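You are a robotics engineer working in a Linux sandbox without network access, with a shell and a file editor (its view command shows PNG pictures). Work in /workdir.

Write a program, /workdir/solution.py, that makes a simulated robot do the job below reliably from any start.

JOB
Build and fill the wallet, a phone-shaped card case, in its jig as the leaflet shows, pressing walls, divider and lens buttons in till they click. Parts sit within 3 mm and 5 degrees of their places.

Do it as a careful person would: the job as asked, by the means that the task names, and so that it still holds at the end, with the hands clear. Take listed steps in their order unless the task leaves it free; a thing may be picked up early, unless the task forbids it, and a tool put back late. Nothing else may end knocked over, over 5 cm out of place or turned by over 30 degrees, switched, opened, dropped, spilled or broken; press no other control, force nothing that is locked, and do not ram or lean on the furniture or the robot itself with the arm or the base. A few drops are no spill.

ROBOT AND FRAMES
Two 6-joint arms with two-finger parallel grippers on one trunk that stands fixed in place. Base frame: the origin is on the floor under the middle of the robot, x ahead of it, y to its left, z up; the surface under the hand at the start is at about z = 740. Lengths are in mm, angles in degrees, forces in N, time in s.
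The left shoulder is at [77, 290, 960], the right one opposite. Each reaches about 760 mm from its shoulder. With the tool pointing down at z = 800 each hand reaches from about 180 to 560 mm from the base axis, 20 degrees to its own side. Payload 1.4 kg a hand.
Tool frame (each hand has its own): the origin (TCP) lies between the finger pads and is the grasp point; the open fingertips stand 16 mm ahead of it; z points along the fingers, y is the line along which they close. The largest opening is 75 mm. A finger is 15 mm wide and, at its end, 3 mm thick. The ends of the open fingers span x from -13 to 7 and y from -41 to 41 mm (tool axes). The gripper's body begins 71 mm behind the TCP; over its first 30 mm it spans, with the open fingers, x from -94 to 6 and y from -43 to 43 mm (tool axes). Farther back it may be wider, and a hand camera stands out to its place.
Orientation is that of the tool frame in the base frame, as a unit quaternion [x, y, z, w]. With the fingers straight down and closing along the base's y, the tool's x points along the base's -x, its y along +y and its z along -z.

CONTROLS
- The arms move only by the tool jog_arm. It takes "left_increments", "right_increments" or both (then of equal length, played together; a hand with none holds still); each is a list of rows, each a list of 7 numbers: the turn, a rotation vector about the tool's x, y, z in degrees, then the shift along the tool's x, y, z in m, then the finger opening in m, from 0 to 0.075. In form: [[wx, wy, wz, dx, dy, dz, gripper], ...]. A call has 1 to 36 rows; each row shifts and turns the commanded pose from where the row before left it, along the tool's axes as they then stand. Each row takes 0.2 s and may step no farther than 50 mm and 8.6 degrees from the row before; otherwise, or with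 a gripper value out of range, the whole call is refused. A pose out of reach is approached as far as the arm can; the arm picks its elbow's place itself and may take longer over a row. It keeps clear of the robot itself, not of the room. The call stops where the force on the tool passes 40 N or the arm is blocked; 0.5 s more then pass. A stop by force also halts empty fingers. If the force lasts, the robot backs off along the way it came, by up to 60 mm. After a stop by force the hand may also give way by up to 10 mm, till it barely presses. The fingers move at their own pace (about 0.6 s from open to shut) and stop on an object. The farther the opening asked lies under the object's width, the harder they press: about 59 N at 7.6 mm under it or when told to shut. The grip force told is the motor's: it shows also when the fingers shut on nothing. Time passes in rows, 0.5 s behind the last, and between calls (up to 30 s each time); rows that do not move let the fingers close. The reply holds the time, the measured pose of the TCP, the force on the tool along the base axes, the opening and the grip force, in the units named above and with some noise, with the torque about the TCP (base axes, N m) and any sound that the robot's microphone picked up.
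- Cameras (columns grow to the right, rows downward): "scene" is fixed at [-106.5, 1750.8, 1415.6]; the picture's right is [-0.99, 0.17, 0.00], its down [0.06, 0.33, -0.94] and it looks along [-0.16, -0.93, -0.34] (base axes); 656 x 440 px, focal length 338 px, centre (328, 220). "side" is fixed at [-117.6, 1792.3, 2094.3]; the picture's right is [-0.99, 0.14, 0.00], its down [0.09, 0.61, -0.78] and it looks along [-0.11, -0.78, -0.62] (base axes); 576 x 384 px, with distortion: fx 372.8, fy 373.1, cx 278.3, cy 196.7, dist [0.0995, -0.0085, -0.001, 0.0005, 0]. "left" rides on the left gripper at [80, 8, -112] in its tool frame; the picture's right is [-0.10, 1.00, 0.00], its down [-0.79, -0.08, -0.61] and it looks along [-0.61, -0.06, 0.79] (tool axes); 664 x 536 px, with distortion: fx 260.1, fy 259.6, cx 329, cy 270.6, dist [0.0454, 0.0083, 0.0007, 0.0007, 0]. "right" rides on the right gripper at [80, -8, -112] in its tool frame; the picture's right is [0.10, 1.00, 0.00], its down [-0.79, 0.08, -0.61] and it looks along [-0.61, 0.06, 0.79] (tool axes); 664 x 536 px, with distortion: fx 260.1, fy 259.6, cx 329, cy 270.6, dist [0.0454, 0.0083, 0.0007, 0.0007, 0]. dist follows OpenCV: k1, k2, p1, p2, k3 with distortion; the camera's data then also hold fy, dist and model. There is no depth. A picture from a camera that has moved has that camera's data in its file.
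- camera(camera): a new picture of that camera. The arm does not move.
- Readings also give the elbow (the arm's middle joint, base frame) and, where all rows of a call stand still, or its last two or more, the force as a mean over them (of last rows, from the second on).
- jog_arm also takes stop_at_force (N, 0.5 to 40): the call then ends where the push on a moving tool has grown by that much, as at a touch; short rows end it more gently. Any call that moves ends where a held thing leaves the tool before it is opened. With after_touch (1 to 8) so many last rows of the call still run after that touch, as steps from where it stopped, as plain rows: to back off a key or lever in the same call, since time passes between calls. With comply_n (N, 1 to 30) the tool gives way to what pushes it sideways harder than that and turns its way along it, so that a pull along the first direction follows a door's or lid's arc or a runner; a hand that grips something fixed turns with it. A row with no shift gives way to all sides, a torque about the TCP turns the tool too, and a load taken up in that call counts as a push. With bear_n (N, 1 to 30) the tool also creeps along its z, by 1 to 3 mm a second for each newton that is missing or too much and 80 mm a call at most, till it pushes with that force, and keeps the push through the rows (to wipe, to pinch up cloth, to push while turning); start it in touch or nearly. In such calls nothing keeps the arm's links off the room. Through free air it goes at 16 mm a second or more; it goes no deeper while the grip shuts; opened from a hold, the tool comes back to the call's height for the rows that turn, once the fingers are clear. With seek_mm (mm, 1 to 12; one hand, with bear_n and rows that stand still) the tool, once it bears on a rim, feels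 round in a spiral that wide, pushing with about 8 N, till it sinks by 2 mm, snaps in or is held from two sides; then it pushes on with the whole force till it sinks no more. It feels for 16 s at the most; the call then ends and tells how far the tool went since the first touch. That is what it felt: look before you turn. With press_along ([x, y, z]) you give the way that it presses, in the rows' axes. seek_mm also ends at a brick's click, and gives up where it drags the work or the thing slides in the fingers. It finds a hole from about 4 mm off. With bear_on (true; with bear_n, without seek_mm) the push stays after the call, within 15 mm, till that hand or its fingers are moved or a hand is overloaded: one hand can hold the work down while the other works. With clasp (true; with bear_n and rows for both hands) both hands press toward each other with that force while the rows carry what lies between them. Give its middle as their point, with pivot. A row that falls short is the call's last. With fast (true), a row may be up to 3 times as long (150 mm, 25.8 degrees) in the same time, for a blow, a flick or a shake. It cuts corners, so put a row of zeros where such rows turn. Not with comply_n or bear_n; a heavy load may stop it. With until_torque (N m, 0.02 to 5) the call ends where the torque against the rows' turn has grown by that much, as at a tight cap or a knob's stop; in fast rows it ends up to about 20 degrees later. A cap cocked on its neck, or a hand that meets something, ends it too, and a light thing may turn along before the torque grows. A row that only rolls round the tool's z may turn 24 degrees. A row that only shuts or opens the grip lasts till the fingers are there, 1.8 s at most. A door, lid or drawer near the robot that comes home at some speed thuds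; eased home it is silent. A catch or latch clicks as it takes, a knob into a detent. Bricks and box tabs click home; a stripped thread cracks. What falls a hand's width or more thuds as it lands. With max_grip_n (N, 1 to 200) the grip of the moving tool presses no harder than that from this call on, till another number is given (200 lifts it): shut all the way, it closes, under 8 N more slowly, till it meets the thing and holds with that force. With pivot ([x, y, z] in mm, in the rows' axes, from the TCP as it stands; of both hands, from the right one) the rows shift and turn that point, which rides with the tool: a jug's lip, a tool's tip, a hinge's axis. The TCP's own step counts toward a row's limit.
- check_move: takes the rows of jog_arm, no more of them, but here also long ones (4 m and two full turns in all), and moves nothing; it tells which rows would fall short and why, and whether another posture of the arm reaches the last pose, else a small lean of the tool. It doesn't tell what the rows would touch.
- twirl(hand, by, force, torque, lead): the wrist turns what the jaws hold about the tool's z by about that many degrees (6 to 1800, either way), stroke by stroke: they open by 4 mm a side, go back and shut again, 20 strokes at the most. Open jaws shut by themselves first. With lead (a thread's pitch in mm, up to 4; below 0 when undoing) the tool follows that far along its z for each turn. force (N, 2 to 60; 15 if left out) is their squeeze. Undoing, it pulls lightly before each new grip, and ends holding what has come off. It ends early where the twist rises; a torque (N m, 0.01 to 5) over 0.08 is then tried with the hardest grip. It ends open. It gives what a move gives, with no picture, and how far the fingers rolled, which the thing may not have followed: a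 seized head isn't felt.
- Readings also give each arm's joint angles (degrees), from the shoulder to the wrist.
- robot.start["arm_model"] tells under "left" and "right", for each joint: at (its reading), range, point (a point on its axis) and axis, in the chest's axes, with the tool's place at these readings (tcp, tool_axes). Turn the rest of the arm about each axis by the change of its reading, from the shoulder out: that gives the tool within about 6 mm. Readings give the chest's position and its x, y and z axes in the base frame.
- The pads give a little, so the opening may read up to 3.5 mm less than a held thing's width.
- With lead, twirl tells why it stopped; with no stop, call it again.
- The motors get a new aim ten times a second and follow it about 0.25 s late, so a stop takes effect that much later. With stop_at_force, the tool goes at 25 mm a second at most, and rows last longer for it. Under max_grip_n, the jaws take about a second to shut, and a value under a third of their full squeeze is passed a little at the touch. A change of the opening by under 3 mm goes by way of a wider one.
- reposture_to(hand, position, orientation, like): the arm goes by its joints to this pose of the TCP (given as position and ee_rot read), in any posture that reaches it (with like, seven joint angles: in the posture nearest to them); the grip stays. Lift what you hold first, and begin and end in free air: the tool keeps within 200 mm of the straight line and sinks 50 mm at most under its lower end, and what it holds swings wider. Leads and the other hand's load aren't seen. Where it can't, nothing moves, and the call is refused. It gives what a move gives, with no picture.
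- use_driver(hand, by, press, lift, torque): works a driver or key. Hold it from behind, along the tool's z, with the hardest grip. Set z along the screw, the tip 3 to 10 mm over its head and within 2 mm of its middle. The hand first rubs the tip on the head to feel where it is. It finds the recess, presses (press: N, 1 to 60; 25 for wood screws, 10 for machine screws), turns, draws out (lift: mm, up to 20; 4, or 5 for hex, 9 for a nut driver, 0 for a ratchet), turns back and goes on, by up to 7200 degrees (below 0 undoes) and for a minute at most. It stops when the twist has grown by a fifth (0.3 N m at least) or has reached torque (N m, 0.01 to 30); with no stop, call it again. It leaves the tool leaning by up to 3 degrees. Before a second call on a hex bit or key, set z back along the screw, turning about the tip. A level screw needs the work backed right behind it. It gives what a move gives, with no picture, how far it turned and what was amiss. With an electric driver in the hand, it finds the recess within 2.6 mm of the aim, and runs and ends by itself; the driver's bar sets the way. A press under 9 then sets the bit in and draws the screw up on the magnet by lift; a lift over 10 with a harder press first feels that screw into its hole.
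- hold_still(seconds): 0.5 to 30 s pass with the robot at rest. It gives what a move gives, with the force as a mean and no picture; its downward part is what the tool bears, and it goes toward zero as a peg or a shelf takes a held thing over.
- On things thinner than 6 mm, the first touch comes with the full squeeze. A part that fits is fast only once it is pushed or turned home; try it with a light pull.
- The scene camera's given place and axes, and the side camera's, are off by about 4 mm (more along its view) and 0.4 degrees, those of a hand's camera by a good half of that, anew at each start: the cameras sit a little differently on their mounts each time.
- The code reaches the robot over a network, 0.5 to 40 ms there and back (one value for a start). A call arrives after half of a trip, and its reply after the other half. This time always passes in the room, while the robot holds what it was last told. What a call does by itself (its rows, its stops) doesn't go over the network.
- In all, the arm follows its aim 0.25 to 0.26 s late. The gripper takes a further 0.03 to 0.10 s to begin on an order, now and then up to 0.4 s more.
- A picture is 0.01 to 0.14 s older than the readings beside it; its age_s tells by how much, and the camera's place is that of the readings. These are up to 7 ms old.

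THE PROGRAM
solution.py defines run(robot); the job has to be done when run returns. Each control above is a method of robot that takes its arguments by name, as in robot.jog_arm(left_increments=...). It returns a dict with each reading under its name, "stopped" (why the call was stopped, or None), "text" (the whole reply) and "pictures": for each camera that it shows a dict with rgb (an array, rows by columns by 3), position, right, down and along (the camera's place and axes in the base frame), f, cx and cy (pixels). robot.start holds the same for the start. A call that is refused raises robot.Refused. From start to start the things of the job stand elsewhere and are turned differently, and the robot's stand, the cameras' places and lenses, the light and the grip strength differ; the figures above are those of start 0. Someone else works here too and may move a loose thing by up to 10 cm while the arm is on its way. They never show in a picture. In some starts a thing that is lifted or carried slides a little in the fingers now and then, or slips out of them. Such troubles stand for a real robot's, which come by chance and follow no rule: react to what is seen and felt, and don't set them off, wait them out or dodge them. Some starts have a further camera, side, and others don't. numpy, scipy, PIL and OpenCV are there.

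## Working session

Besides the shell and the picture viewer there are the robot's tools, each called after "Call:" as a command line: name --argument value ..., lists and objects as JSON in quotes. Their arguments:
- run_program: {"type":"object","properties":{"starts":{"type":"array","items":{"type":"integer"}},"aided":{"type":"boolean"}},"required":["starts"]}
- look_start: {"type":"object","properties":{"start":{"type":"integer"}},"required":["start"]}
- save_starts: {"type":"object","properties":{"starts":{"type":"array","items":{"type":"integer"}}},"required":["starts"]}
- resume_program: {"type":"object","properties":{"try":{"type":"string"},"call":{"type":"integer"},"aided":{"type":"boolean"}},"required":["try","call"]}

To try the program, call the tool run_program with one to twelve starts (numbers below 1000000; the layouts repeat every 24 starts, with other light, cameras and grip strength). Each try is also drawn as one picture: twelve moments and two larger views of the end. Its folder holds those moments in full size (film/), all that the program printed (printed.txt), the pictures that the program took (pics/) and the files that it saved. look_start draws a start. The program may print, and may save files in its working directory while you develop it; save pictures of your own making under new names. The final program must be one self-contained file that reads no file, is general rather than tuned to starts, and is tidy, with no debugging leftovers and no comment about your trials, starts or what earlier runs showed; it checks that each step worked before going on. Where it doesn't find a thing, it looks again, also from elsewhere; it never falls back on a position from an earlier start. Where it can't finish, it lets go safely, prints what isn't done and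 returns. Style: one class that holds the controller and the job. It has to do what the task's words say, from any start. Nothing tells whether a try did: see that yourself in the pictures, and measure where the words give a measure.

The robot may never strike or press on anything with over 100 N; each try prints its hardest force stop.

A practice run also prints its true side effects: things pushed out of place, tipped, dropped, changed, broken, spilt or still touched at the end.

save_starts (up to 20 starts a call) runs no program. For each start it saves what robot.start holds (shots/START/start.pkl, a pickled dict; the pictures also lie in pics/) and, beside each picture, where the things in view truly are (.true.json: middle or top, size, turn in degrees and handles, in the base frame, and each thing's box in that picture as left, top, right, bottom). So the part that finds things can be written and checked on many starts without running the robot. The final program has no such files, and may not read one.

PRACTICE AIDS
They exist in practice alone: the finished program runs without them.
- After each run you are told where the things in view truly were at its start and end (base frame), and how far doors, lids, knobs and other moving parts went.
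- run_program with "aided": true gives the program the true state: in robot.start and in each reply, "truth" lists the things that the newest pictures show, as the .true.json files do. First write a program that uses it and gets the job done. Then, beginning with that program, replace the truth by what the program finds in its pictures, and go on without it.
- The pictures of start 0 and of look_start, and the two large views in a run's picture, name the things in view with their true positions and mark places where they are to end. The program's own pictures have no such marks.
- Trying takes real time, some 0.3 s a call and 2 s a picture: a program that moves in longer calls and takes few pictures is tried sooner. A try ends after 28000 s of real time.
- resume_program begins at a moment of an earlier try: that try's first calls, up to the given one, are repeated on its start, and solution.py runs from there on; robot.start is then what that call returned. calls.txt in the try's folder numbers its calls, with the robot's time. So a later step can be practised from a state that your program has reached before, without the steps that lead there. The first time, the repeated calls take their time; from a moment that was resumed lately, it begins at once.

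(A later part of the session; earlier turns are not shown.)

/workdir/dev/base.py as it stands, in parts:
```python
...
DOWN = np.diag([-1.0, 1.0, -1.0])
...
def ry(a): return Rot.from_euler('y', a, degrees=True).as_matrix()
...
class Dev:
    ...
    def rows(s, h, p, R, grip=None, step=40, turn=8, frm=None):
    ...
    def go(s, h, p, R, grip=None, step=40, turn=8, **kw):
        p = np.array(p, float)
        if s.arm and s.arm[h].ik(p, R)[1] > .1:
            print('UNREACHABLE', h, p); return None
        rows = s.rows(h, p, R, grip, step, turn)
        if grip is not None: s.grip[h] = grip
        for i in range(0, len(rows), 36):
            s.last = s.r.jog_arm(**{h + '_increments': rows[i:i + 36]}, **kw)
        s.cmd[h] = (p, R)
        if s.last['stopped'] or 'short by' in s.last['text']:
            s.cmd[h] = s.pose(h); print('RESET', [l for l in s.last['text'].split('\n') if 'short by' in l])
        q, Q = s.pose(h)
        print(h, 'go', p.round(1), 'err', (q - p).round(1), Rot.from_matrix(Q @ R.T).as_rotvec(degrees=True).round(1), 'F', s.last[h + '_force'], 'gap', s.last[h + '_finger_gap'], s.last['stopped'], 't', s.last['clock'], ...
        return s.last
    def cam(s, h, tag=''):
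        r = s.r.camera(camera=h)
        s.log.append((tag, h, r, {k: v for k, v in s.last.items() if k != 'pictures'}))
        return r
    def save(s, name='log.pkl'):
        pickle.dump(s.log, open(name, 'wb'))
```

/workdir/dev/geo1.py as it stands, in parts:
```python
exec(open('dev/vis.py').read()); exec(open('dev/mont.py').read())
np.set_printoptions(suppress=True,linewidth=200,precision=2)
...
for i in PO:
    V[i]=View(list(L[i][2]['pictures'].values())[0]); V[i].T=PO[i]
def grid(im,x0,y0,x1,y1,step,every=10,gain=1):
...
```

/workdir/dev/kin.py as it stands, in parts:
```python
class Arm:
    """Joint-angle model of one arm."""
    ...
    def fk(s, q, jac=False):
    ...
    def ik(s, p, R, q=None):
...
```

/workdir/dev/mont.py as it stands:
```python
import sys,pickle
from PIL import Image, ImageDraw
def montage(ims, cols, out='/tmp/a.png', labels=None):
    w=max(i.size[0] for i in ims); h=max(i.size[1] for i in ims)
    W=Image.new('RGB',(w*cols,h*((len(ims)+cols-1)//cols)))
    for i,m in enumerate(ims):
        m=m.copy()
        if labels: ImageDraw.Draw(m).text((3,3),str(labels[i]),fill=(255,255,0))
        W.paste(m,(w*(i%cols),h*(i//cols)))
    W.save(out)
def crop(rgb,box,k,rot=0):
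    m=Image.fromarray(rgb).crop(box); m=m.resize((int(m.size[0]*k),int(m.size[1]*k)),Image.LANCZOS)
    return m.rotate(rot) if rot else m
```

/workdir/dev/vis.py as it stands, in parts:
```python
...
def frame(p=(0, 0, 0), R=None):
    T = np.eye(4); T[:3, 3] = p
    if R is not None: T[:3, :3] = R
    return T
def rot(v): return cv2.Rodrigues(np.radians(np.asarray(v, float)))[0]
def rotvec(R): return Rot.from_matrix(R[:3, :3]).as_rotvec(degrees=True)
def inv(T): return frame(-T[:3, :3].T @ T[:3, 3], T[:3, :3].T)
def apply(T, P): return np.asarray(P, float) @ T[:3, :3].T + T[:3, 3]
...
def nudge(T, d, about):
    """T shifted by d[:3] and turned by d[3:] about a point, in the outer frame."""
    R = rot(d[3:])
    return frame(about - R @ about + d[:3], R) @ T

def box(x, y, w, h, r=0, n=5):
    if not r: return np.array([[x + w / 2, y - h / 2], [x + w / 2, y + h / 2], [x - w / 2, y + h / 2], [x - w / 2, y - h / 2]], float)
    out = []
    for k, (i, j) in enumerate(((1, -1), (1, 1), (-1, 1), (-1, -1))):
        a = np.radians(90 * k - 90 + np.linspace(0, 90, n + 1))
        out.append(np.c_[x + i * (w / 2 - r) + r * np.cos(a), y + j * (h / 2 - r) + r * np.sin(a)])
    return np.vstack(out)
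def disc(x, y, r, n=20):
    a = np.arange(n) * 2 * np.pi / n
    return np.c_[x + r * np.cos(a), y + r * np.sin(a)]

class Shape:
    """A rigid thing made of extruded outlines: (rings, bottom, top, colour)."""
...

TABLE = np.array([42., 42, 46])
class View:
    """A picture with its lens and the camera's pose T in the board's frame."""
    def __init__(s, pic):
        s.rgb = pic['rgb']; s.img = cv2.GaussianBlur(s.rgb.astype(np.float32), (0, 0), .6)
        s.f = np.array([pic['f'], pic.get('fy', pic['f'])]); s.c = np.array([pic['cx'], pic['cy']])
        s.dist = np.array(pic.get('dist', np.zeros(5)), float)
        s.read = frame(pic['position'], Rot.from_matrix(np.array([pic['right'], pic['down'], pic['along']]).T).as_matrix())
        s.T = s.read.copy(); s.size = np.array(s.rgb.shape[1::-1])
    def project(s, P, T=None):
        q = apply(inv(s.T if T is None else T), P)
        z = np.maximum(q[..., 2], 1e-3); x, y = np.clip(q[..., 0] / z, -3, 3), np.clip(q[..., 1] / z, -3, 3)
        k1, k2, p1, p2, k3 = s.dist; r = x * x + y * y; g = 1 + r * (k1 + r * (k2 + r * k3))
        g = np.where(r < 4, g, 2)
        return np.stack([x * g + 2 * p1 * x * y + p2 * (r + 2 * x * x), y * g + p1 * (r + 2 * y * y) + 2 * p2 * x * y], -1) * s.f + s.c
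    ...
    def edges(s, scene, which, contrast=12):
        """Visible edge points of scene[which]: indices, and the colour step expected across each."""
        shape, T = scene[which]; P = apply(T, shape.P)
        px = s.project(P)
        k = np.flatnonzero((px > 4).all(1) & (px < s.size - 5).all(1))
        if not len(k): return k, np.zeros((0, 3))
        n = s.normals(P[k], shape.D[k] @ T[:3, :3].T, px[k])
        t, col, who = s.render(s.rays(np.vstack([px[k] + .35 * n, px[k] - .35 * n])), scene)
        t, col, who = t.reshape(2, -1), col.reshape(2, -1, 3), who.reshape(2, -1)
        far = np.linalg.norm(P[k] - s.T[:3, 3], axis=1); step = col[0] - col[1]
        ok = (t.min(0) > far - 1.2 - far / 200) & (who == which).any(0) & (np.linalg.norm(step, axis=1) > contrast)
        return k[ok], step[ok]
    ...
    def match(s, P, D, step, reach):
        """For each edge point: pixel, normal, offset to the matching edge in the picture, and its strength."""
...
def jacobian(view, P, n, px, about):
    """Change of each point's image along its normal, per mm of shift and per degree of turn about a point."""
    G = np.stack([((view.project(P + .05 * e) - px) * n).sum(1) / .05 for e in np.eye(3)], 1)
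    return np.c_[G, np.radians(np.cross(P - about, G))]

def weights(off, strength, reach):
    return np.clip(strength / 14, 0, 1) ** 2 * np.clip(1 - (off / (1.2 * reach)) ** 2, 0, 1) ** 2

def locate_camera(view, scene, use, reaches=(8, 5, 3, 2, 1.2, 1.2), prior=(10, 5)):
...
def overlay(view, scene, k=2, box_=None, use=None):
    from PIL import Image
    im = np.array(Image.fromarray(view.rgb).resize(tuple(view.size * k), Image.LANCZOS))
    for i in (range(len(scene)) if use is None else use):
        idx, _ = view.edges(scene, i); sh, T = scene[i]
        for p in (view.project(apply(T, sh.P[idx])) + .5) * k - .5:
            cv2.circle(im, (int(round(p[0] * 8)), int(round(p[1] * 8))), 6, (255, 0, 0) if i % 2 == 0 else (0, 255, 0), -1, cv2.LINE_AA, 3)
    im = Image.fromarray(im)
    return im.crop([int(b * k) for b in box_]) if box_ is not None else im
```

```bash
cd /workdir; python3 - <<'EOF'
s=open('dev/vis.py').read()
s=s.replace("""    def project(s, P, T=None):""","""    def mask_hand(s, mount, gap):
        \"\"\"Marks the pixels that the hand's own fingers and body hide.\"\"\"
        s.hidden = np.zeros(s.rgb.shape[:2], np.uint8); s.hidden[338:] = 1
        for side in (-1, 1):
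            for hull in FINGER:
                px = s.project((np.array(hull) + [0, gap / 2, 0]) * [1, side, 1], mount)
                cv2.fillConvexPoly(s.hidden, cv2.convexHull(np.round(px).astype(np.int32)), 1)
        s.hidden = cv2.dilate(s.hidden, np.ones((5, 5), np.uint8))
    def sees(s, px):
        q = np.clip(np.round(px).astype(int), 0, s.size - 1)
        return (px > 4).all(-1) & (px < s.size - 5).all(-1) & (s.hidden[q[..., 1], q[..., 0]] == 0)
    def project(s, P, T=None):""")
s=s.replace("k = np.flatnonzero((px > 4).all(1) & (px < s.size - 5).all(1))","k = np.flatnonzero(s.sees(px))")
s=s.replace("s.size = np.array(s.rgb.shape[1::-1])","s.size = np.array(s.rgb.shape[1::-1]); s.hidden = np.zeros(s.rgb.shape[:2], np.uint8)")
s=s.replace("TABLE = np","""FINGER = (((7, 0, 16), (7, 2.8, 16), (-2, 0, 16), (-12, 0, 6), (6, 8.5, -6), (6, 1, -6), (-20, 0, -4)),
          ((6, 8.5, -6), (5, 27, -40), (5, 28, -50), (5, 27, -62), (5, 4, -62), (-46, 0, -43), (-20, 0, -4), (6, 1, -6)))
TABLE = np""")
open('dev/vis.py','w').write(s)
EOF
cat > dev/ba.py <<'EOF'
exec(open('dev/vis.py').read()); exec(open('dev/mont.py').read())
import json,os
np.set_printoptions(suppress=True,linewidth=200,precision=2)
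PAR=dict(bu=310,bv=125,bz=749,ku=81,kv=38,kr=12,kz=752.6,lu=32,ll=20.4,lv=34.3,sw=3,eu=77.2,gl=32.4,wv=15,wl=12.4,du=31,dl=22.4,ru=54,rw=36.7,rh=58.7,rc=7,rz=750.6,
 ju=89,jv=46,jl=30,jz=752,r1u=-203,r1v=92,r1l=114,r1w=10,r2v=52,r3v=12,r3l=69,r4u=-244,r4v=-66,r4w=30,r4l=78,r5u=-175,r4s=-254.2,r5s=-165,rkz=752.6,
 hu=149,h1=-30,h2=-85,ho=18,hi=12,hz=754,cu=250,yv=-92,pv=-12,cz=756.8,ou=203,ov=80,oz=761,mu=260,mv=82,mw=27,mh=56,mc=7,mz=766,hd=25,hr=5.8,hcu=260,
 sv=-88,s1=0,s2=-55,sz=756.8,pu=51,pw=14,ph=10,pz=758,iv=84,iw=36,ih=58,iz=762,ic=7,pkx=-1.5,pkl=26.4,pkw=16.4,pk1=17,pk2=-2,pk3=-19.6,ppl=15.4,ppw=11.4,ppx=-7,pkz=760.8)
if os.path.exists('dev/par.json'): PAR.update(json.load(open('dev/par.json')))
def octo(x,y,w,h,c): return np.array([[w/2-c,-h/2],[w/2,-h/2+c],[w/2,h/2-c],[w/2-c,h/2],[-w/2+c,h/2],[-w/2,h/2-c],[-w/2,-h/2+c],[-w/2+c,-h/2]])+[x,y]
def cut(x,y,w,h,c,sg=1): return np.array([[w/2,-h/2],[w/2,h/2-c],[w/2-c,h/2],[-w/2,h/2],[-w/2,-h/2]])*[1,sg]+[x,y]
def build(par):
    class p: pass
    p.__dict__; [setattr(p,k,v) for k,v in par.items()]
    I=np.eye(4); DK=(55,55,58); GR=(80,80,88); WH=(215,215,220)
    L=[([box(0,0,2*p.bu,2*p.bv)],740,p.bz,GR)]
    for i in (-1,1):
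        for j in (-1,1):
            L.append(([np.array([[p.ju,p.jv],[p.ju-p.jl,p.jv],[p.ju-p.jl,38.2],[81.2,38.2],[81.2,p.jv-p.jl],[p.ju,p.jv-p.jl]])*[i,j]],p.bz,p.jz,DK))
    for v in (p.r1v,p.r2v): L.append(([box(p.r1u,v,p.r1l,p.r1w),box(p.r1u-p.lu,v,p.ll,p.sw),box(p.r1u+p.lu,v,p.ll,p.sw)],p.bz,p.rkz,DK))
    L.append(([box(p.r1u,p.r3v,p.r3l,p.r1w),box(p.r1u,p.r3v,p.dl,p.sw)],p.bz,p.rkz,DK))
    L.append(([box(p.r4u,p.r4v,p.r4w,p.r4l)],p.bz,p.rkz,DK)); L.append(([box(p.r5u,p.r4v,p.r4w,p.r4l)],p.bz,p.rkz,DK))
    for v in (p.h1,p.h2): L.append(([box(p.hu,v,p.ho,p.ho),box(p.hu,v,p.hi,p.hi)],p.bz,p.hz,(125,125,130)))
    S=[(Shape(L),I)]
    slots=[box(i*p.lu,j*p.lv,p.ll,p.sw) for i in (-1,1) for j in (-1,1)]+[box(-p.eu,0,p.sw,p.gl),box(p.eu,p.wv,p.sw,p.wl),box(p.eu,-p.wv,p.sw,p.wl),box(p.du,0,p.sw,p.dl)]
    o=box(0,0,2*p.ku,2*p.kv,p.kr)
    S.append((Shape([([o,*slots,cut(p.ru,0,p.rw,p.rh,p.rc)],p.rz,p.kz,WH),([box(p.ru,0,40,62)],p.rz-.1,p.rz,(175,175,180)),([o],p.bz,p.rz-.1,(135,135,140))]),I))
    for v,c in ((p.yv,(220,180,50)),(p.pv,(120,60,160))): S.append((Shape([([box(p.cu,v,85.6,54,3)],p.cz-.8,p.cz,c)]),I))
    S.append((Shape([([box(p.ou,p.ov,2*p.ku,2*p.kv,p.kr)],p.oz-2.4,p.oz,(60,90,150)),([octo(p.mu,p.mv,p.mw,p.mh,p.mc),disc(p.hcu,p.mv+p.hd/2,p.hr),disc(p.hcu,p.mv-p.hd/2,p.hr)],p.oz,p.mz,(190,190,195))]),I))
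    for u,c in ((p.s1,(50,140,80)),(p.s2,(180,60,50))): S.append((Shape([([cut(u,p.sv,25,15,3,-1)],p.sz-.8,p.sz,c)]),I))
    S.append((Shape([([box(p.pu,p.sv,p.pw,p.ph,2.5,3)],756,p.pz,(220,110,50))]),I))
    o=cut(0,0,p.iw,p.ih,p.ic)
    S.append((Shape([([o,box(p.pkx,p.pk1,p.pkl,p.pkw),box(p.pkx,p.pk2,p.pkl,p.pkw),box(p.ppx,p.pk3,p.ppl,p.ppw)],p.pkz,p.iz,(210,200,170)),([o],756,p.pkz,(165,157,133))]),frame([0,p.iv,0],rot([0,0,90]))))
    return S
B=frame([375,-45,0],rot([0,0,-90]))
MOUNT={'left':frame([79.7+.1,7.7+2.4,-112+.6],rot([-28.48,-31.38,91.74])),'right':frame([79.7-3.5,-7.7+2.16,-112+.7],rot([-30.58,-27.71,81.11]))}
V=[];names=[]
for run,first in (('005',13),('004',3)):
    for i,l in enumerate(pickle.load(open(f'runs/{run}_start3/log.pkl','rb'))):
        if i<first or (run,i) in (('004',17),('004',21),('004',22),('004',20)): continue
        h=l[1]; v=View(l[2]['pictures'][h]); v.T=inv(B)@v.read; v.mask_hand(MOUNT[h],l[3][h+'_finger_gap']); V.append(v); names.append((run,i,h))
        v.T=nudge(v.T,np.array([0,4,1,-.3,-.8,0] if h=='right' else [-1,1,-2,.8,2.7,.3]),v.T[:3,3])
scene=build(PAR)
if os.path.exists('dev/baposes.pkl'):
    for v,T in zip(V,pickle.load(open('dev/baposes.pkl','rb'))): v.T=T
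else:
    for v in V: locate_camera(v,scene,range(8),(10,8,6,4,3,2),(3,1))
def ba(reaches):
  keys=[k for k in PAR if k not in ('ku','bz')]
  for reach in reaches:
    scene=build(PAR); dP=[]
    for k in keys:
        s2=build({**PAR,k:PAR[k]+1e-4}); dP.append([(apply(b[1],b[0].P)-apply(a[1],a[0].P))/1e-4 if len(a[0].P)==len(b[0].P) else 0*a[0].P for a,b in zip(scene,s2)])
    dP=[np.stack([d[i] for d in dP],-1) for i in range(len(scene))]
    K=len(keys); N=K+6*len(V); H=np.eye(N)*.5; g=np.zeros(N); tot=[]
    H[K:,K:]=np.eye(N-K)*.01
    for vi,v in enumerate(V):
        for i,(sh,T) in enumerate(scene):
            if i==8 and names[vi][0]=='004' and names[vi][1]>8: continue
            k,st=v.edges(scene,i)
            if not len(k): continue
            P=apply(T,sh.P[k]); px,n,off,gs=v.match(P,sh.D[k]@T[:3,:3].T,st,reach)
            J=jacobian(v,P,n,px,v.T[:3,3]); w=weights(off,gs,reach)
            J=np.c_[np.einsum('ni,nik->nk',J[:,:3],dP[i][k]),-J]; idx=np.r_[:K,K+6*vi:K+6*vi+6]
            H[np.ix_(idx,idx)]+=J.T@(J*w[:,None]); g[idx]+=J.T@(w*off); tot.append(((w*off**2).sum(),w.sum(),len(w)))
    d=np.linalg.solve(H,g); t=np.sum(tot,0); print(reach,np.sqrt(t[0]/t[1]),t[1:])
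    for k,x in zip(keys,d): PAR[k]=float(PAR[k]+x)
    for vi,v in enumerate(V): v.T=nudge(v.T,d[K+6*vi:K+6*vi+6],v.T[:3,3].copy())
  json.dump(PAR,open('dev/par.json','w')); pickle.dump([v.T for v in V],open('dev/baposes.pkl','wb'))
  print({k:round(x,2) for k,x in PAR.items()})
EOF
rm -f dev/par.json dev/baposes.pkl; time python3 -c "
exec(open('dev/ba.py').read())
ba((8,8,6,5,4,3,3,2,2,1.5,1.5))
scene=build(PAR)
montage([overlay(V[i],scene,1.5,(0,0,664,340)) for i in (1,4,13,17,19,25)],2)
"
```

```text
8 1.4874846583355952 [43528.93 49971.  ]
8 1.2427483445114003 [44796.73 50071.  ]
6 0.9331966751285582 [44510.95 50177.  ]
5 0.7671007693138319 [44057.3 50109. ]
4 0.6229932652375944 [43406.4 49978. ]
3 0.5015589811232273 [42461.12 49831.  ]
3 0.47619576663115104 [41708.89 48957.  ]
2 0.3753316034684048 [39871.45 48705.  ]
2 0.34424381384392655 [39994.45 48583.  ]
1.5 0.28392465098159986 [38533.81 48118.  ]
1.5 0.2716906158176195 [38555.98 47999.  ]
{'bu': 308.35, 'bv': 123.72, 'bz': 749, 'ku': 81, 'kv': 38.05, 'kr': 11.12, 'kz': 753.46, 'lu': 31.96, 'll': 20.43, 'lv': 34.21, 'sw': 3.13, 'eu': 77.2, 'gl': 32.29, 'wv': 14.95, 'wl': 12.29, 'du': 30.99, 'dl': 22.45, 'ru': 53.96, 'rw': 36.65, 'rh': 58.5, 'rc': 7.24, 'rz': 750.8, 'ju': 89.41, 'jv': 46.42, 'jl': 30.54, 'jz': 752.5, 'r1u': -204.62, 'r1v': 91.72, 'r1l': 114.77, 'r1w': 10.46, 'r2v': 51.86, 'r3v': 11.99, 'r3l': 68.79, 'r4u': -244.54, 'r4v': -67.82, 'r4w': 30.47, 'r4l': 78.83, 'r5u': -174.72, 'r4s': -254.2, 'r5s': -165.0, 'rkz': 753.94, 'hu': 149.7, 'h1': -29.9, 'h2': -84.65, 'ho': 18.07, 'hi': 11.99, 'hz': 754.0, 'cu': 249.21, 'yv': -91.57, 'pv': -11.87, 'cz': 756.76, 'ou': 202.29, 'ov': 79.52, 'oz': 759.61, 'mu': 258.3, 'mv': 79.68, 'mw': 26.0, 'mh': 53.89, 'mc': 7.03, 'mz': 765.85, 'hd': 23.88, 'hr': 5.79, 'hcu':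 258.27, 'sv': -87.79, 's1': -0.05, 's2': -55.0, 'sz': 756.91, 'pu': 51.3, 'pw': 14.0, 'ph': 10.0, 'pz': 758.34, 'iv': 83.77, 'iw': 36.16, 'ih': 58.2, 'iz': 761.96, 'ic': 7.19, 'pkx': -1.38, 'pkl': 26.33, 'pkw': 16.36, 'pk1': 16.86, 'pk2': -2.07, 'pk3': -19.54, 'ppl': 15.31, 'ppw': 11.31, 'ppx': -6.96, 'pkz': 761.94}Traceback (most recent call last):
  File "<string>", line 5, in <module>
    montage([overlay(V[i],scene,1.5,(0,0,664,340)) for i in (1,4,13,17,19,25)],2)
             ~~~~~~~^^^^^^^^^^^^^^^^^^^^^^^^^^^^^^
  File "<string>", line 184, in overlay
    im = self.im.resize(size, resample, box)
TypeError: 'numpy.float64' object cannot be interpreted as an integer

real	0m36.505s
user	0m47.870s
sys	0m0.270s
```

View /tmp/a.png

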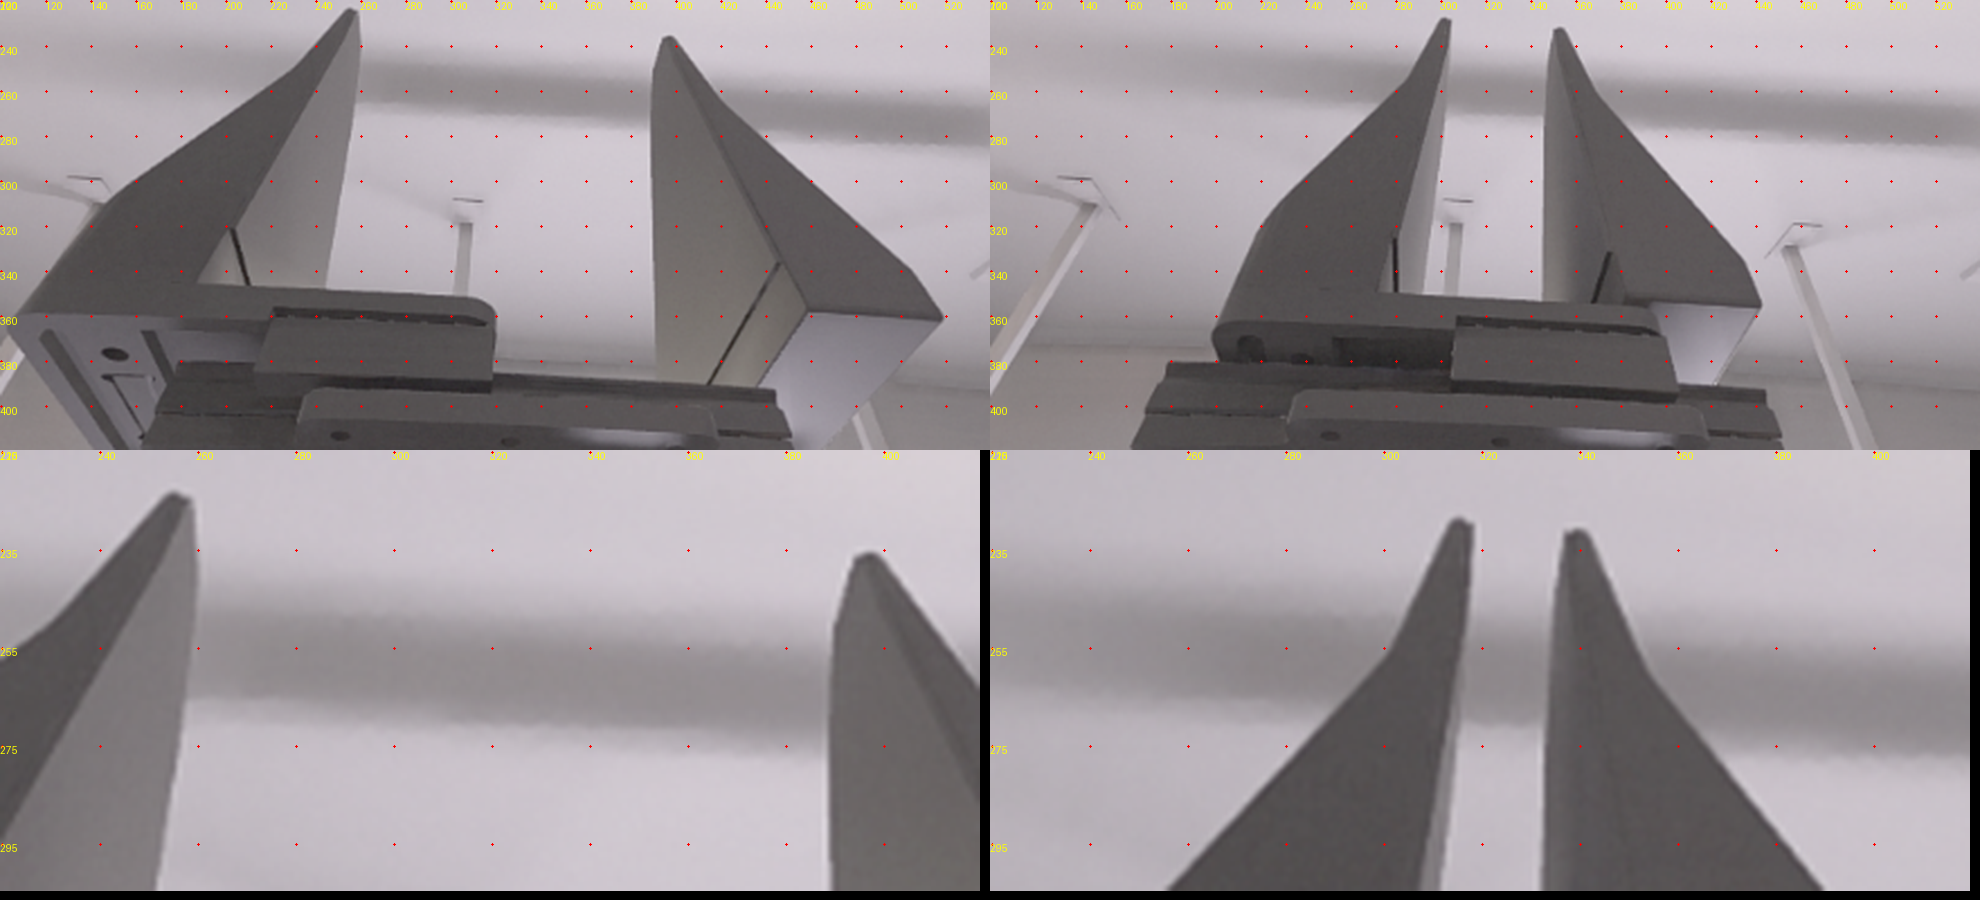

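```bash
cd /workdir; sed -i 's/resize(tuple(view.size \* k), /resize([int(x * k) for x in view.size], /' dev/vis.py; sed -i "s/if k not in ('ku','bz')/if k not in ('cu','cz','pkz','r4s','r5s','s1')/" dev/ba.py; time python3 -c "
exec(open('dev/ba.py').read())
PAR.update(cu=250,cz=756.8,pkz=760.6,s1=0,bu=310,bv=125)
ba((3,2.5,2,2,1.5,1.5,1.5,1.5,1.5,1.2,1.2,1.2,1.2,1.2))
scene=build(PAR)
montage([overlay(V[i],scene,1.5,(0,0,664,340)) for i in (1,4,13,17,19,25)],2)
"
```

```text
3 0.5204541290642584 [40630.63 49052.  ]
2.5 0.4008131193134024 [40962.96 48934.  ]
2 0.34319375059817114 [38589.54 46888.  ]
2 0.3284813616544025 [38766.99 46980.  ]
1.5 0.2843468182419532 [37667.2 46984. ]
1.5 0.27784684673020665 [37772.29 47020.  ]
1.5 0.2741337860737912 [37807.14 47065.  ]
1.5 0.2713702443282349 [37846.15 47095.  ]
1.5 0.26908222940551635 [37915.11 47154.  ]
1.2 0.23929030171863613 [36957.43 47229.  ]
1.2 0.23474774712494387 [37001.98 47245.  ]
1.2 0.2326043611634818 [37026.74 47249.  ]
1.2 0.23172609554465948 [37072.41 47298.  ]
1.2 0.23128419731582714 [37161.47 47401.  ]
{'bu': 309.57, 'bv': 124.06, 'bz': 748.17, 'ku': 81.21, 'kv': 38.14, 'kr': 11.1, 'kz': 752.62, 'lu': 32.06, 'll': 20.52, 'lv': 34.31, 'sw': 3.16, 'eu': 77.4, 'gl': 32.38, 'wv': 15.0, 'wl': 12.35, 'du': 31.08, 'dl': 22.51, 'ru': 54.09, 'rw': 36.75, 'rh': 58.71, 'rc': 7.23, 'rz': 749.91, 'ju': 89.64, 'jv': 46.57, 'jl': 30.62, 'jz': 751.65, 'r1u': -205.26, 'r1v': 91.98, 'r1l': 115.24, 'r1w': 10.49, 'r2v': 52.0, 'r3v': 12.01, 'r3l': 69.1, 'r4u': -245.38, 'r4v': -68.01, 'r4w': 30.62, 'r4l': 78.98, 'r5u': -175.21, 'r4s': -254.2, 'r5s': -165.0, 'rkz': 753.11, 'hu': 150.12, 'h1': -30.02, 'h2': -84.98, 'ho': 18.11, 'hi': 12.05, 'hz': 753.24, 'cu': 250, 'yv': -91.84, 'pv': -12.16, 'cz': 756.8, 'ou': 203.05, 'ov': 79.69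, 'oz': 759.22, 'mu': 259.15, 'mv': 79.83, 'mw': 26.13, 'mh': 54.13, 'mc': 7.07, 'mz': 765.37, 'hd': 23.97, 'hr': 5.81, 'hcu': 259.12, 'sv': -88.06, 's1': 0, 's2': -55.09, 'sz': 756.12, 'pu': 51.4, 'pw': 14.0, 'ph': 10.0, 'pz': 757.54, 'iv': 84.2, 'iw': 36.31, 'ih': 58.34, 'iz': 760.97, 'ic': 7.29, 'pkx': -1.48, 'pkl': 26.43, 'pkw': 16.42, 'pk1': 16.96, 'pk2': -2.06, 'pk3': -19.59, 'ppl': 15.39, 'ppw': 11.36, 'ppx': -7.05, 'pkz': 760.6}
real	0m43.767s
user	0m58.302s
sys	0m0.201s
```

View /tmp/a.png

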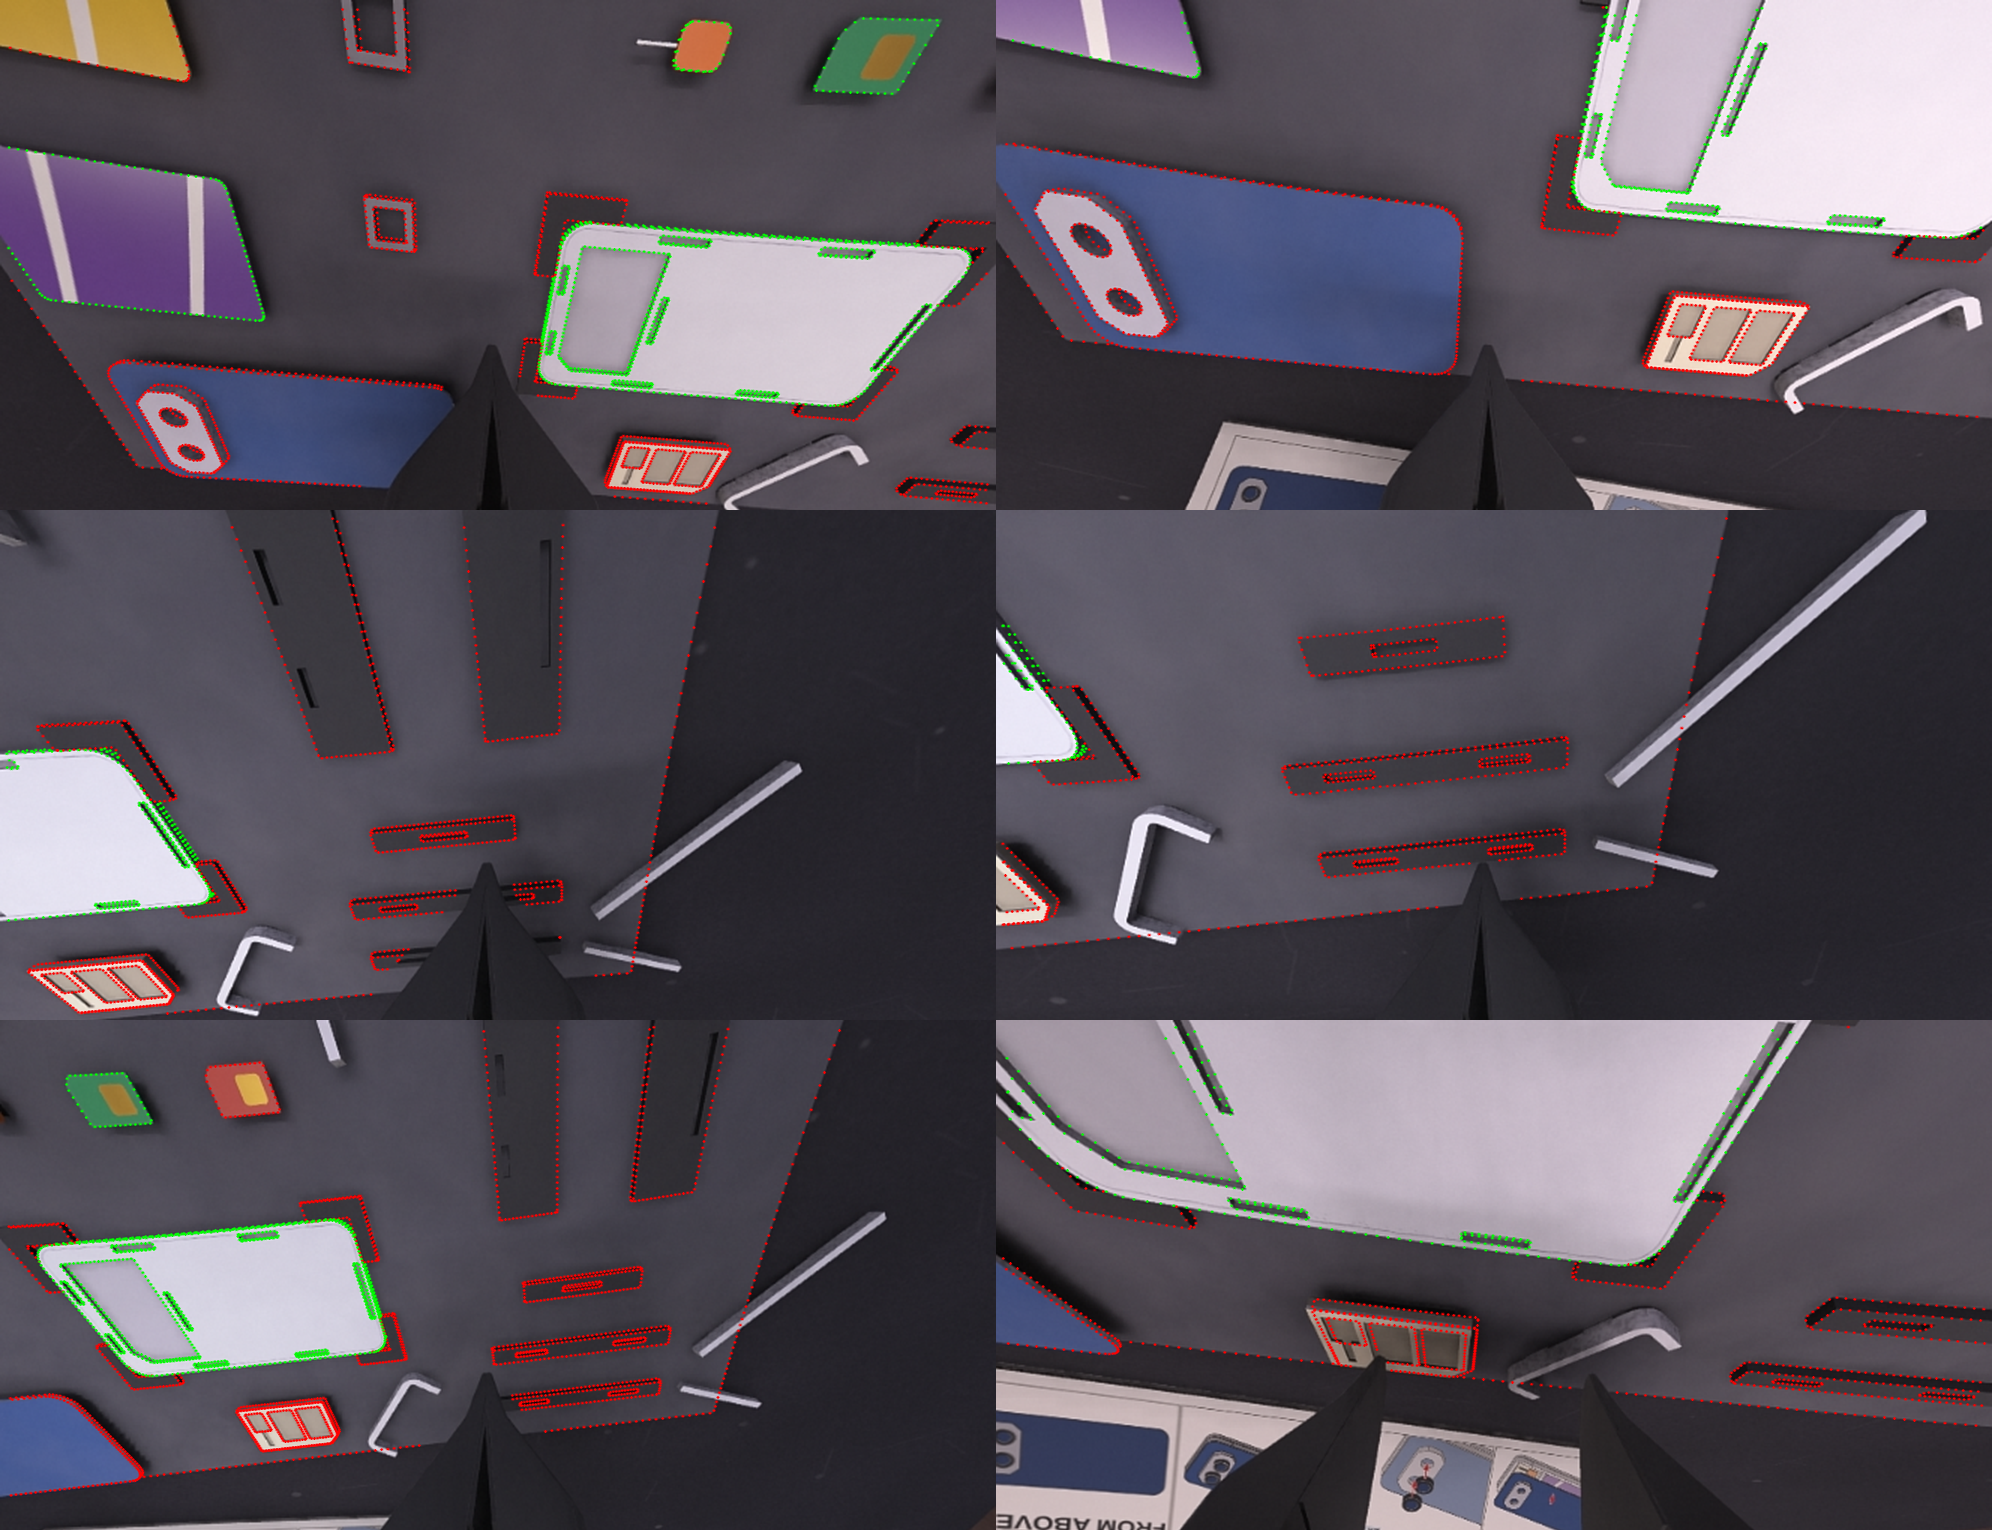

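```bash
cd /workdir
cat > /tmp/t.py <<'EOF'
exec(open('dev/ba.py').read()); exec(open('dev/kin.py').read())
from scipy.optimize import least_squares
d=pickle.load(open('shots/3/start.pkl','rb'))
NOM={'left':frame([79.7,7.7,-112],rot([-28.48,-31.38,91.74])),'right':frame([79.7,-7.7,-112],rot([-30.58,-27.71,81.11]))}
for h in ('right','left'):
    A=Arm(d['arm_model'][h],np.array([0,0,960.])); D=[]
    for v,nm in zip(V,names):
        if nm[2]!=h: continue
        W=v.read@inv(NOM[h]); q,e=A.ik(W[:3,3],W[:3,:3]); p,R,J,P=A.fk(q,True)
        T=B@v.T; T[2,3]+=.83
        com=[(P[1]+P[2])/2,(P[2]+P[3])/2,P[4],p-R@[44,0,100]]; ms=[1.2,1,.7,1.]; first=[1,2,3,5]
        tau=np.array([sum(m*9.81e-3*J[3:,j]@np.cross(c-P[j],[0,0,-1]) for c,m,f in zip(com,ms,first) if f>=j) for j in range(6)])
        D.append((q,T,tau,nm,W))
    def res(x,show=False):
        out=[]
        for q,T,tau,nm,W in D:
            p,R=A.fk(q+x[:6]+x[6:12]*tau); W=frame(p,R)@frame(x[12:15],rot(x[15:18]))@NOM[h]
            tip=inv(MOUNT[h])@[0,0,16,1]
            e=np.r_[(T@tip-W@tip)[:3],rotvec(T@inv(W))*2]; out.append(e)
            if show: print(nm,q.round(0),e*[1,1,1,.5,.5,.5])
        return np.r_[np.ravel(out),x[:6]/3*.3,x[6:12]*.3,x[12:15]/3*.3,x[15:18]/.3*.3]
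    r=least_squares(res,np.zeros(18),loss='soft_l1'); print(h,r.x); res(r.x,True)
EOF
python3 /tmp/t.py
```

```text
right [-0.19  1.37 -0.45  1.4   0.43 -0.17 -0.   -0.05 -0.09  0.31  0.75 -0.01 -6.68  1.43 -2.02 -0.37 -0.38 -0.01]
('005', 13, 'right') [35. 45. 80. 54. 90. 35.] [-0.21 -1.28  0.35 -0.2   0.04 -0.1 ]
('005', 14, 'right') [23. 36. 97. 47. 90. 23.] [-0.43  0.16  0.88 -0.09  0.03 -0.07]
('005', 15, 'right') [  6.  31. 106.  44.  90.   7.] [-0.04  1.63  0.97 -0.03 -0.26 -0.12]
('005', 16, 'right') [ 5. 45. 80. 54. 90.  5.] [ 0.49  3.56  1.31 -0.02 -0.29 -0.01]
('005', 17, 'right') [19. 50. 71. 58. 90. 18.] [-0.14  1.46  0.45 -0.01  0.09  0.04]
('005', 18, 'right') [30. 60. 52. 67. 90. 30.] [ 0.25  1.   -0.09 -0.11  0.21  0.1 ]
('005', 19, 'right') [ 37.  55.  67.  59.  90. -22.] [ 0.91 -4.39 -0.82 -0.35 -0.04 -0.3 ]
('005', 20, 'right') [ 28.  38.  96.  33.  82. -31.] [ 0.62 -3.5  -0.81 -0.29 -0.12 -0.15]
('005', 21, 'right') [15. 38. 94. 45. 99. 74.] [ 1.25  4.35  0.94  0.2  -0.11  0.11]
('005', 22, 'right') [33. 52. 71. 56. 90. 33.] [ 0.6  -1.02 -0.24 -0.27  0.02 -0.17]
('005', 23, 'right') [27. 47. 82. 51. 90. 27.] [-0.41 -0.35 -0.01 -0.31  0.09 -0.12]
('005', 24, 'right') [  0.  30. 112.  13.  90.   0.] [ 0.46  2.56  0.22  0.15  0.06 -0.09]
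('005', 25, 'right') [34. 45. 64. 70. 90. 33.] [-0.37  0.33  0.02 -0.24 -0.02  0.05]
('004', 3, 'right') [31. 60. 57. 63. 90. 31.] [ 1.4  -0.94 -0.33 -0.2   0.08 -0.1 ]
('004', 4, 'right') [26. 55. 69. 57. 90. 26.] [ 0.08 -0.21 -0.17 -0.28  0.22 -0.09]
('004', 5, 'right') [26. 75. 27. 69. 94. 26.] [ 6.44 -1.12 -0.81  1.19  1.75  1.54]
('004', 6, 'right') [38. 44. 90. 47. 90. 37.] [-0.34 -2.07 -0.19 -0.38  0.1   0.01]
('004', 7, 'right') [ 31.  35. 108.  12. 105.  28.] [-0.77  0.55 -1.09  0.13 -0.    0.29]
('004', 8, 'right') [ 41.  43.  91.  22. 109.  37.] [ 0.04 -1.54 -1.58 -0.1   0.09  0.12]
('004', 9, 'right') [ 31.  51.  76.  26. 105.  28.] [-9.27  3.26  8.01  2.94 -1.5   2.94]
('004', 10, 'right') [  1.  38. 103.  10.  91.   1.] [-0.07  2.3  -0.15  0.16  0.17 -0.  ]
('004', 11, 'right') [ 6. 57. 63. 60. 90.  6.] [ 0.8   0.78  1.28 -0.01 -0.21 -0.16]
('004', 12, 'right') [  2.  33. 108.  39.  90.   2.] [ 0.52  2.96  1.35 -0.04 -0.26  0.08]
('004', 13, 'right') [ 22.  22. 129.   1. 100.  19.] [ 0.55 -0.09  0.02  0.26 -0.21  0.1 ]
('004', 14, 'right') [ 39.  22. 129.   5. 108.  34.] [ 0.56 -1.35 -0.47  0.14 -0.24  0.13]
('004', 15, 'right') [ 48.  30. 114.  15. 111.  44.] [ 0.66 -2.36 -1.08  0.   -0.13  0.11]
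('004', 16, 'right') [ 45.  19. 130.  12. 108.  42.] [ 0.29 -1.3  -1.05  0.06 -0.25  0.19]
left [ 0.05  1.46 -0.43  0.81  2.43  0.36  0.   -0.05 -0.07  0.11  0.68 -0.01 -0.84  0.73 -2.87  0.27  0.17 -0.01]
('005', 26, 'left') [ 18.  33. 100.  46.  89.  18.] [-0.5  -0.21  1.08 -0.2  -0.07  0.1 ]
('005', 27, 'left') [31. 41. 87. 51. 89. 31.] [ 0.2   0.68  0.31  0.18 -0.12  0.  ]
('005', 28, 'left') [37. 59. 54. 66. 89. 37.] [ 1.1   1.69 -1.33  0.48 -0.    0.08]
('005', 29, 'left') [27. 59. 54. 66. 90. 27.] [ 0.33 -0.47  0.13  0.24  0.15  0.07]
('005', 30, 'left') [16. 51. 72. 58. 90. 16.] [-0.25 -1.95  0.52 -0.06  0.22  0.08]
('005', 31, 'left') [ 34.  50.  75.  55.  90. -25.] [ 1.57  1.48 -0.96  0.03  0.09  0.15]
('005', 32, 'left') [29. 35. 82. 63. 90. 28.] [-1.36 -0.68 -0.71  0.21 -0.1  -0.22]
('004', 18, 'left') [16. 56. 64. 59. 90. 16.] [ 1.03 -1.11  0.48 -0.3   0.18  0.07]
('004', 19, 'left') [ 20.  36. 104.  41.  90.  20.] [-0.01  0.31  0.62 -0.11 -0.07  0.11]
('004', 23, 'left') [ 28.  17. 136.  -0. 104.  25.] [ 0.57  1.84 -0.72 -0.   -0.15 -0.24]
('004', 24, 'left') [ 20.  36. 104.  11. 100.  18.] [-0.45 -2.29  0.08 -0.06 -0.04 -0.41]
```

```bash
cd /workdir; cat > dev/e4.py <<'EOF'
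def run(robot):
    d = Dev(robot); h = 'right'; A = d.arm[h]
    d.go('left', [250, 330, 1000], DOWN)
    d.go(h, [400, -70, 900], DOWN, grip=0)
    p = np.array([400, -70, 810.]); d.go(h, p, DOWN)
    q0, _ = A.ik(p, DOWN); out = []
    seq = list(np.arange(0, 1.6, .25)) + list(np.arange(1.25, -1.6, -.25)) + list(np.arange(-1.25, 1.6, .25)) + [-1.5, 0, 1.5, 0, -1, 1, -1, 1]
    for i, a in enumerate(seq):
        q = q0 + a * np.array([1, 1, -1, 1.5, 1.5, 1.5]); p, R = A.fk(q)
        d.last = robot.jog_arm(right_increments=d.rows(h, p, R)); d.cmd[h] = (p, R)
        if i % 2 == 0 or i > 30: d.cam(h, (q, i))
        out.append((q, {k: v for k, v in d.last.items() if k != 'pictures'}))
    for i in range(3):
        r = robot.hold_still(seconds=2); out.append((q, {k: v for k, v in r.items() if k != 'pictures'}))
    pickle.dump(out, open('steps.pkl', 'wb')); d.save()
EOF
cat dev/base.py dev/kin.py dev/e4.py > solution.py
```

```text
(no output)
```

Call:
run_program --starts '[3]'

```text
start 3: the program ran to its end; ended at 42 s after 69 calls; force stops 0; side effects: none; picture: runs/006_start3/film.png
truly, at the start (base frame, mm): sim pocket insert middle [459.0, -45.0, 759.0], turned 0.0 degrees; red sim card middle [287.0, 10.0, 756.0], turned -90.0 degrees; green sim card middle [287.0, -45.0, 756.0], turned -90.0 degrees; orange eject pin middle [287.0, -103.0, 757.0], turned -90.0 degrees; yellow travel card middle [283.0, -295.0, 756.0], turned -90.0 degrees; purple travel card middle [363.0, -295.0, 756.0], turned -90.0 degrees; blue wallet cover middle [455.0, -248.0, 761.0], turned -90.0 degrees; long wall strip middle [229.0, 49.0, 751.0], turned -175.0 degrees; long wall strip middle [407.0, 278.0, 751.0], turned -54.0 degrees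; white end wall middle [465.0, 31.0, 753.0], turned -130.0 degrees; grey end wall middle [229.0, -92.0, 748.0], turned -51.0 degrees; divider strip middle [479.0, 261.0, 753.0], turned 159.0 degrees; black lens button middle [217.0, -207.0, 745.0], turned 160.0 degrees; black lens button middle [347.0, -410.0, 745.0], turned -74.0 degrees; slotted wallet back middle [375.0, -45.0, 751.0], turned -90.0 degrees; wallet parts board middle [375.0, -45.0, 748.0], turned -90.0 degrees
truly, at the end (base frame, mm): sim pocket insert middle [459.0, -45.0, 759.0], turned 0.0 degrees; red sim card middle [287.0, 10.0, 756.0], turned -90.0 degrees; green sim card middle [287.0, -45.0, 756.0], turned -90.0 degrees; orange eject pin middle [287.0, -103.0, 757.0], turned -90.0 degrees; yellow travel card middle [283.0, -295.0, 756.0], turned -90.0 degrees; purple travel card middle [363.0, -295.0, 756.0], turned -90.0 degrees; blue wallet cover middle [455.0, -248.0, 761.0], turned -90.0 degrees; long wall strip middle [229.0, 49.0, 751.0], turned -175.0 degrees; long wall strip middle [407.0, 278.0, 751.0], turned -54.0 degrees; white end wall middle [465.0, 31.0, 753.0], turned -130.0 degrees; grey end wall middle [229.0, -92.0, 748.0], turned -51.0 degrees; divider strip middle [479.0, 261.0, 753.0], turned 159.0 degrees; black lens button middle [217.0, -207.0, 745.0], turned 160.0 degrees; slotted wallet back middle [375.0, -45.0, 751.0], turned -90.0 degrees; wallet parts board middle [375.0, -45.0, 748.0], turned -90.0 degrees; wallet leaflet middle [671.0, -105.0, 873.0], turned -97.0 degrees
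left go [ 250.  330. 1000.] err [-0.9  0.3 -2.3] [0.5 0.3 0.1] F [-0.2, -0.4, -1.4] gap 75.0 None t 2.2
right go [400. -70. 900.] err [-1.9 -1.1  1.1] [ 0.2 -0.3  0.3] F [-5.5, -3.1, -1.4] gap 0.0 None t 3.9
right go [400. -70. 810.] err [2.9 2.2 5.2] [ 0.5 -0.7  0.2] F [1.1, -0.2, 1.6] gap 0.0 None t 5.0
```

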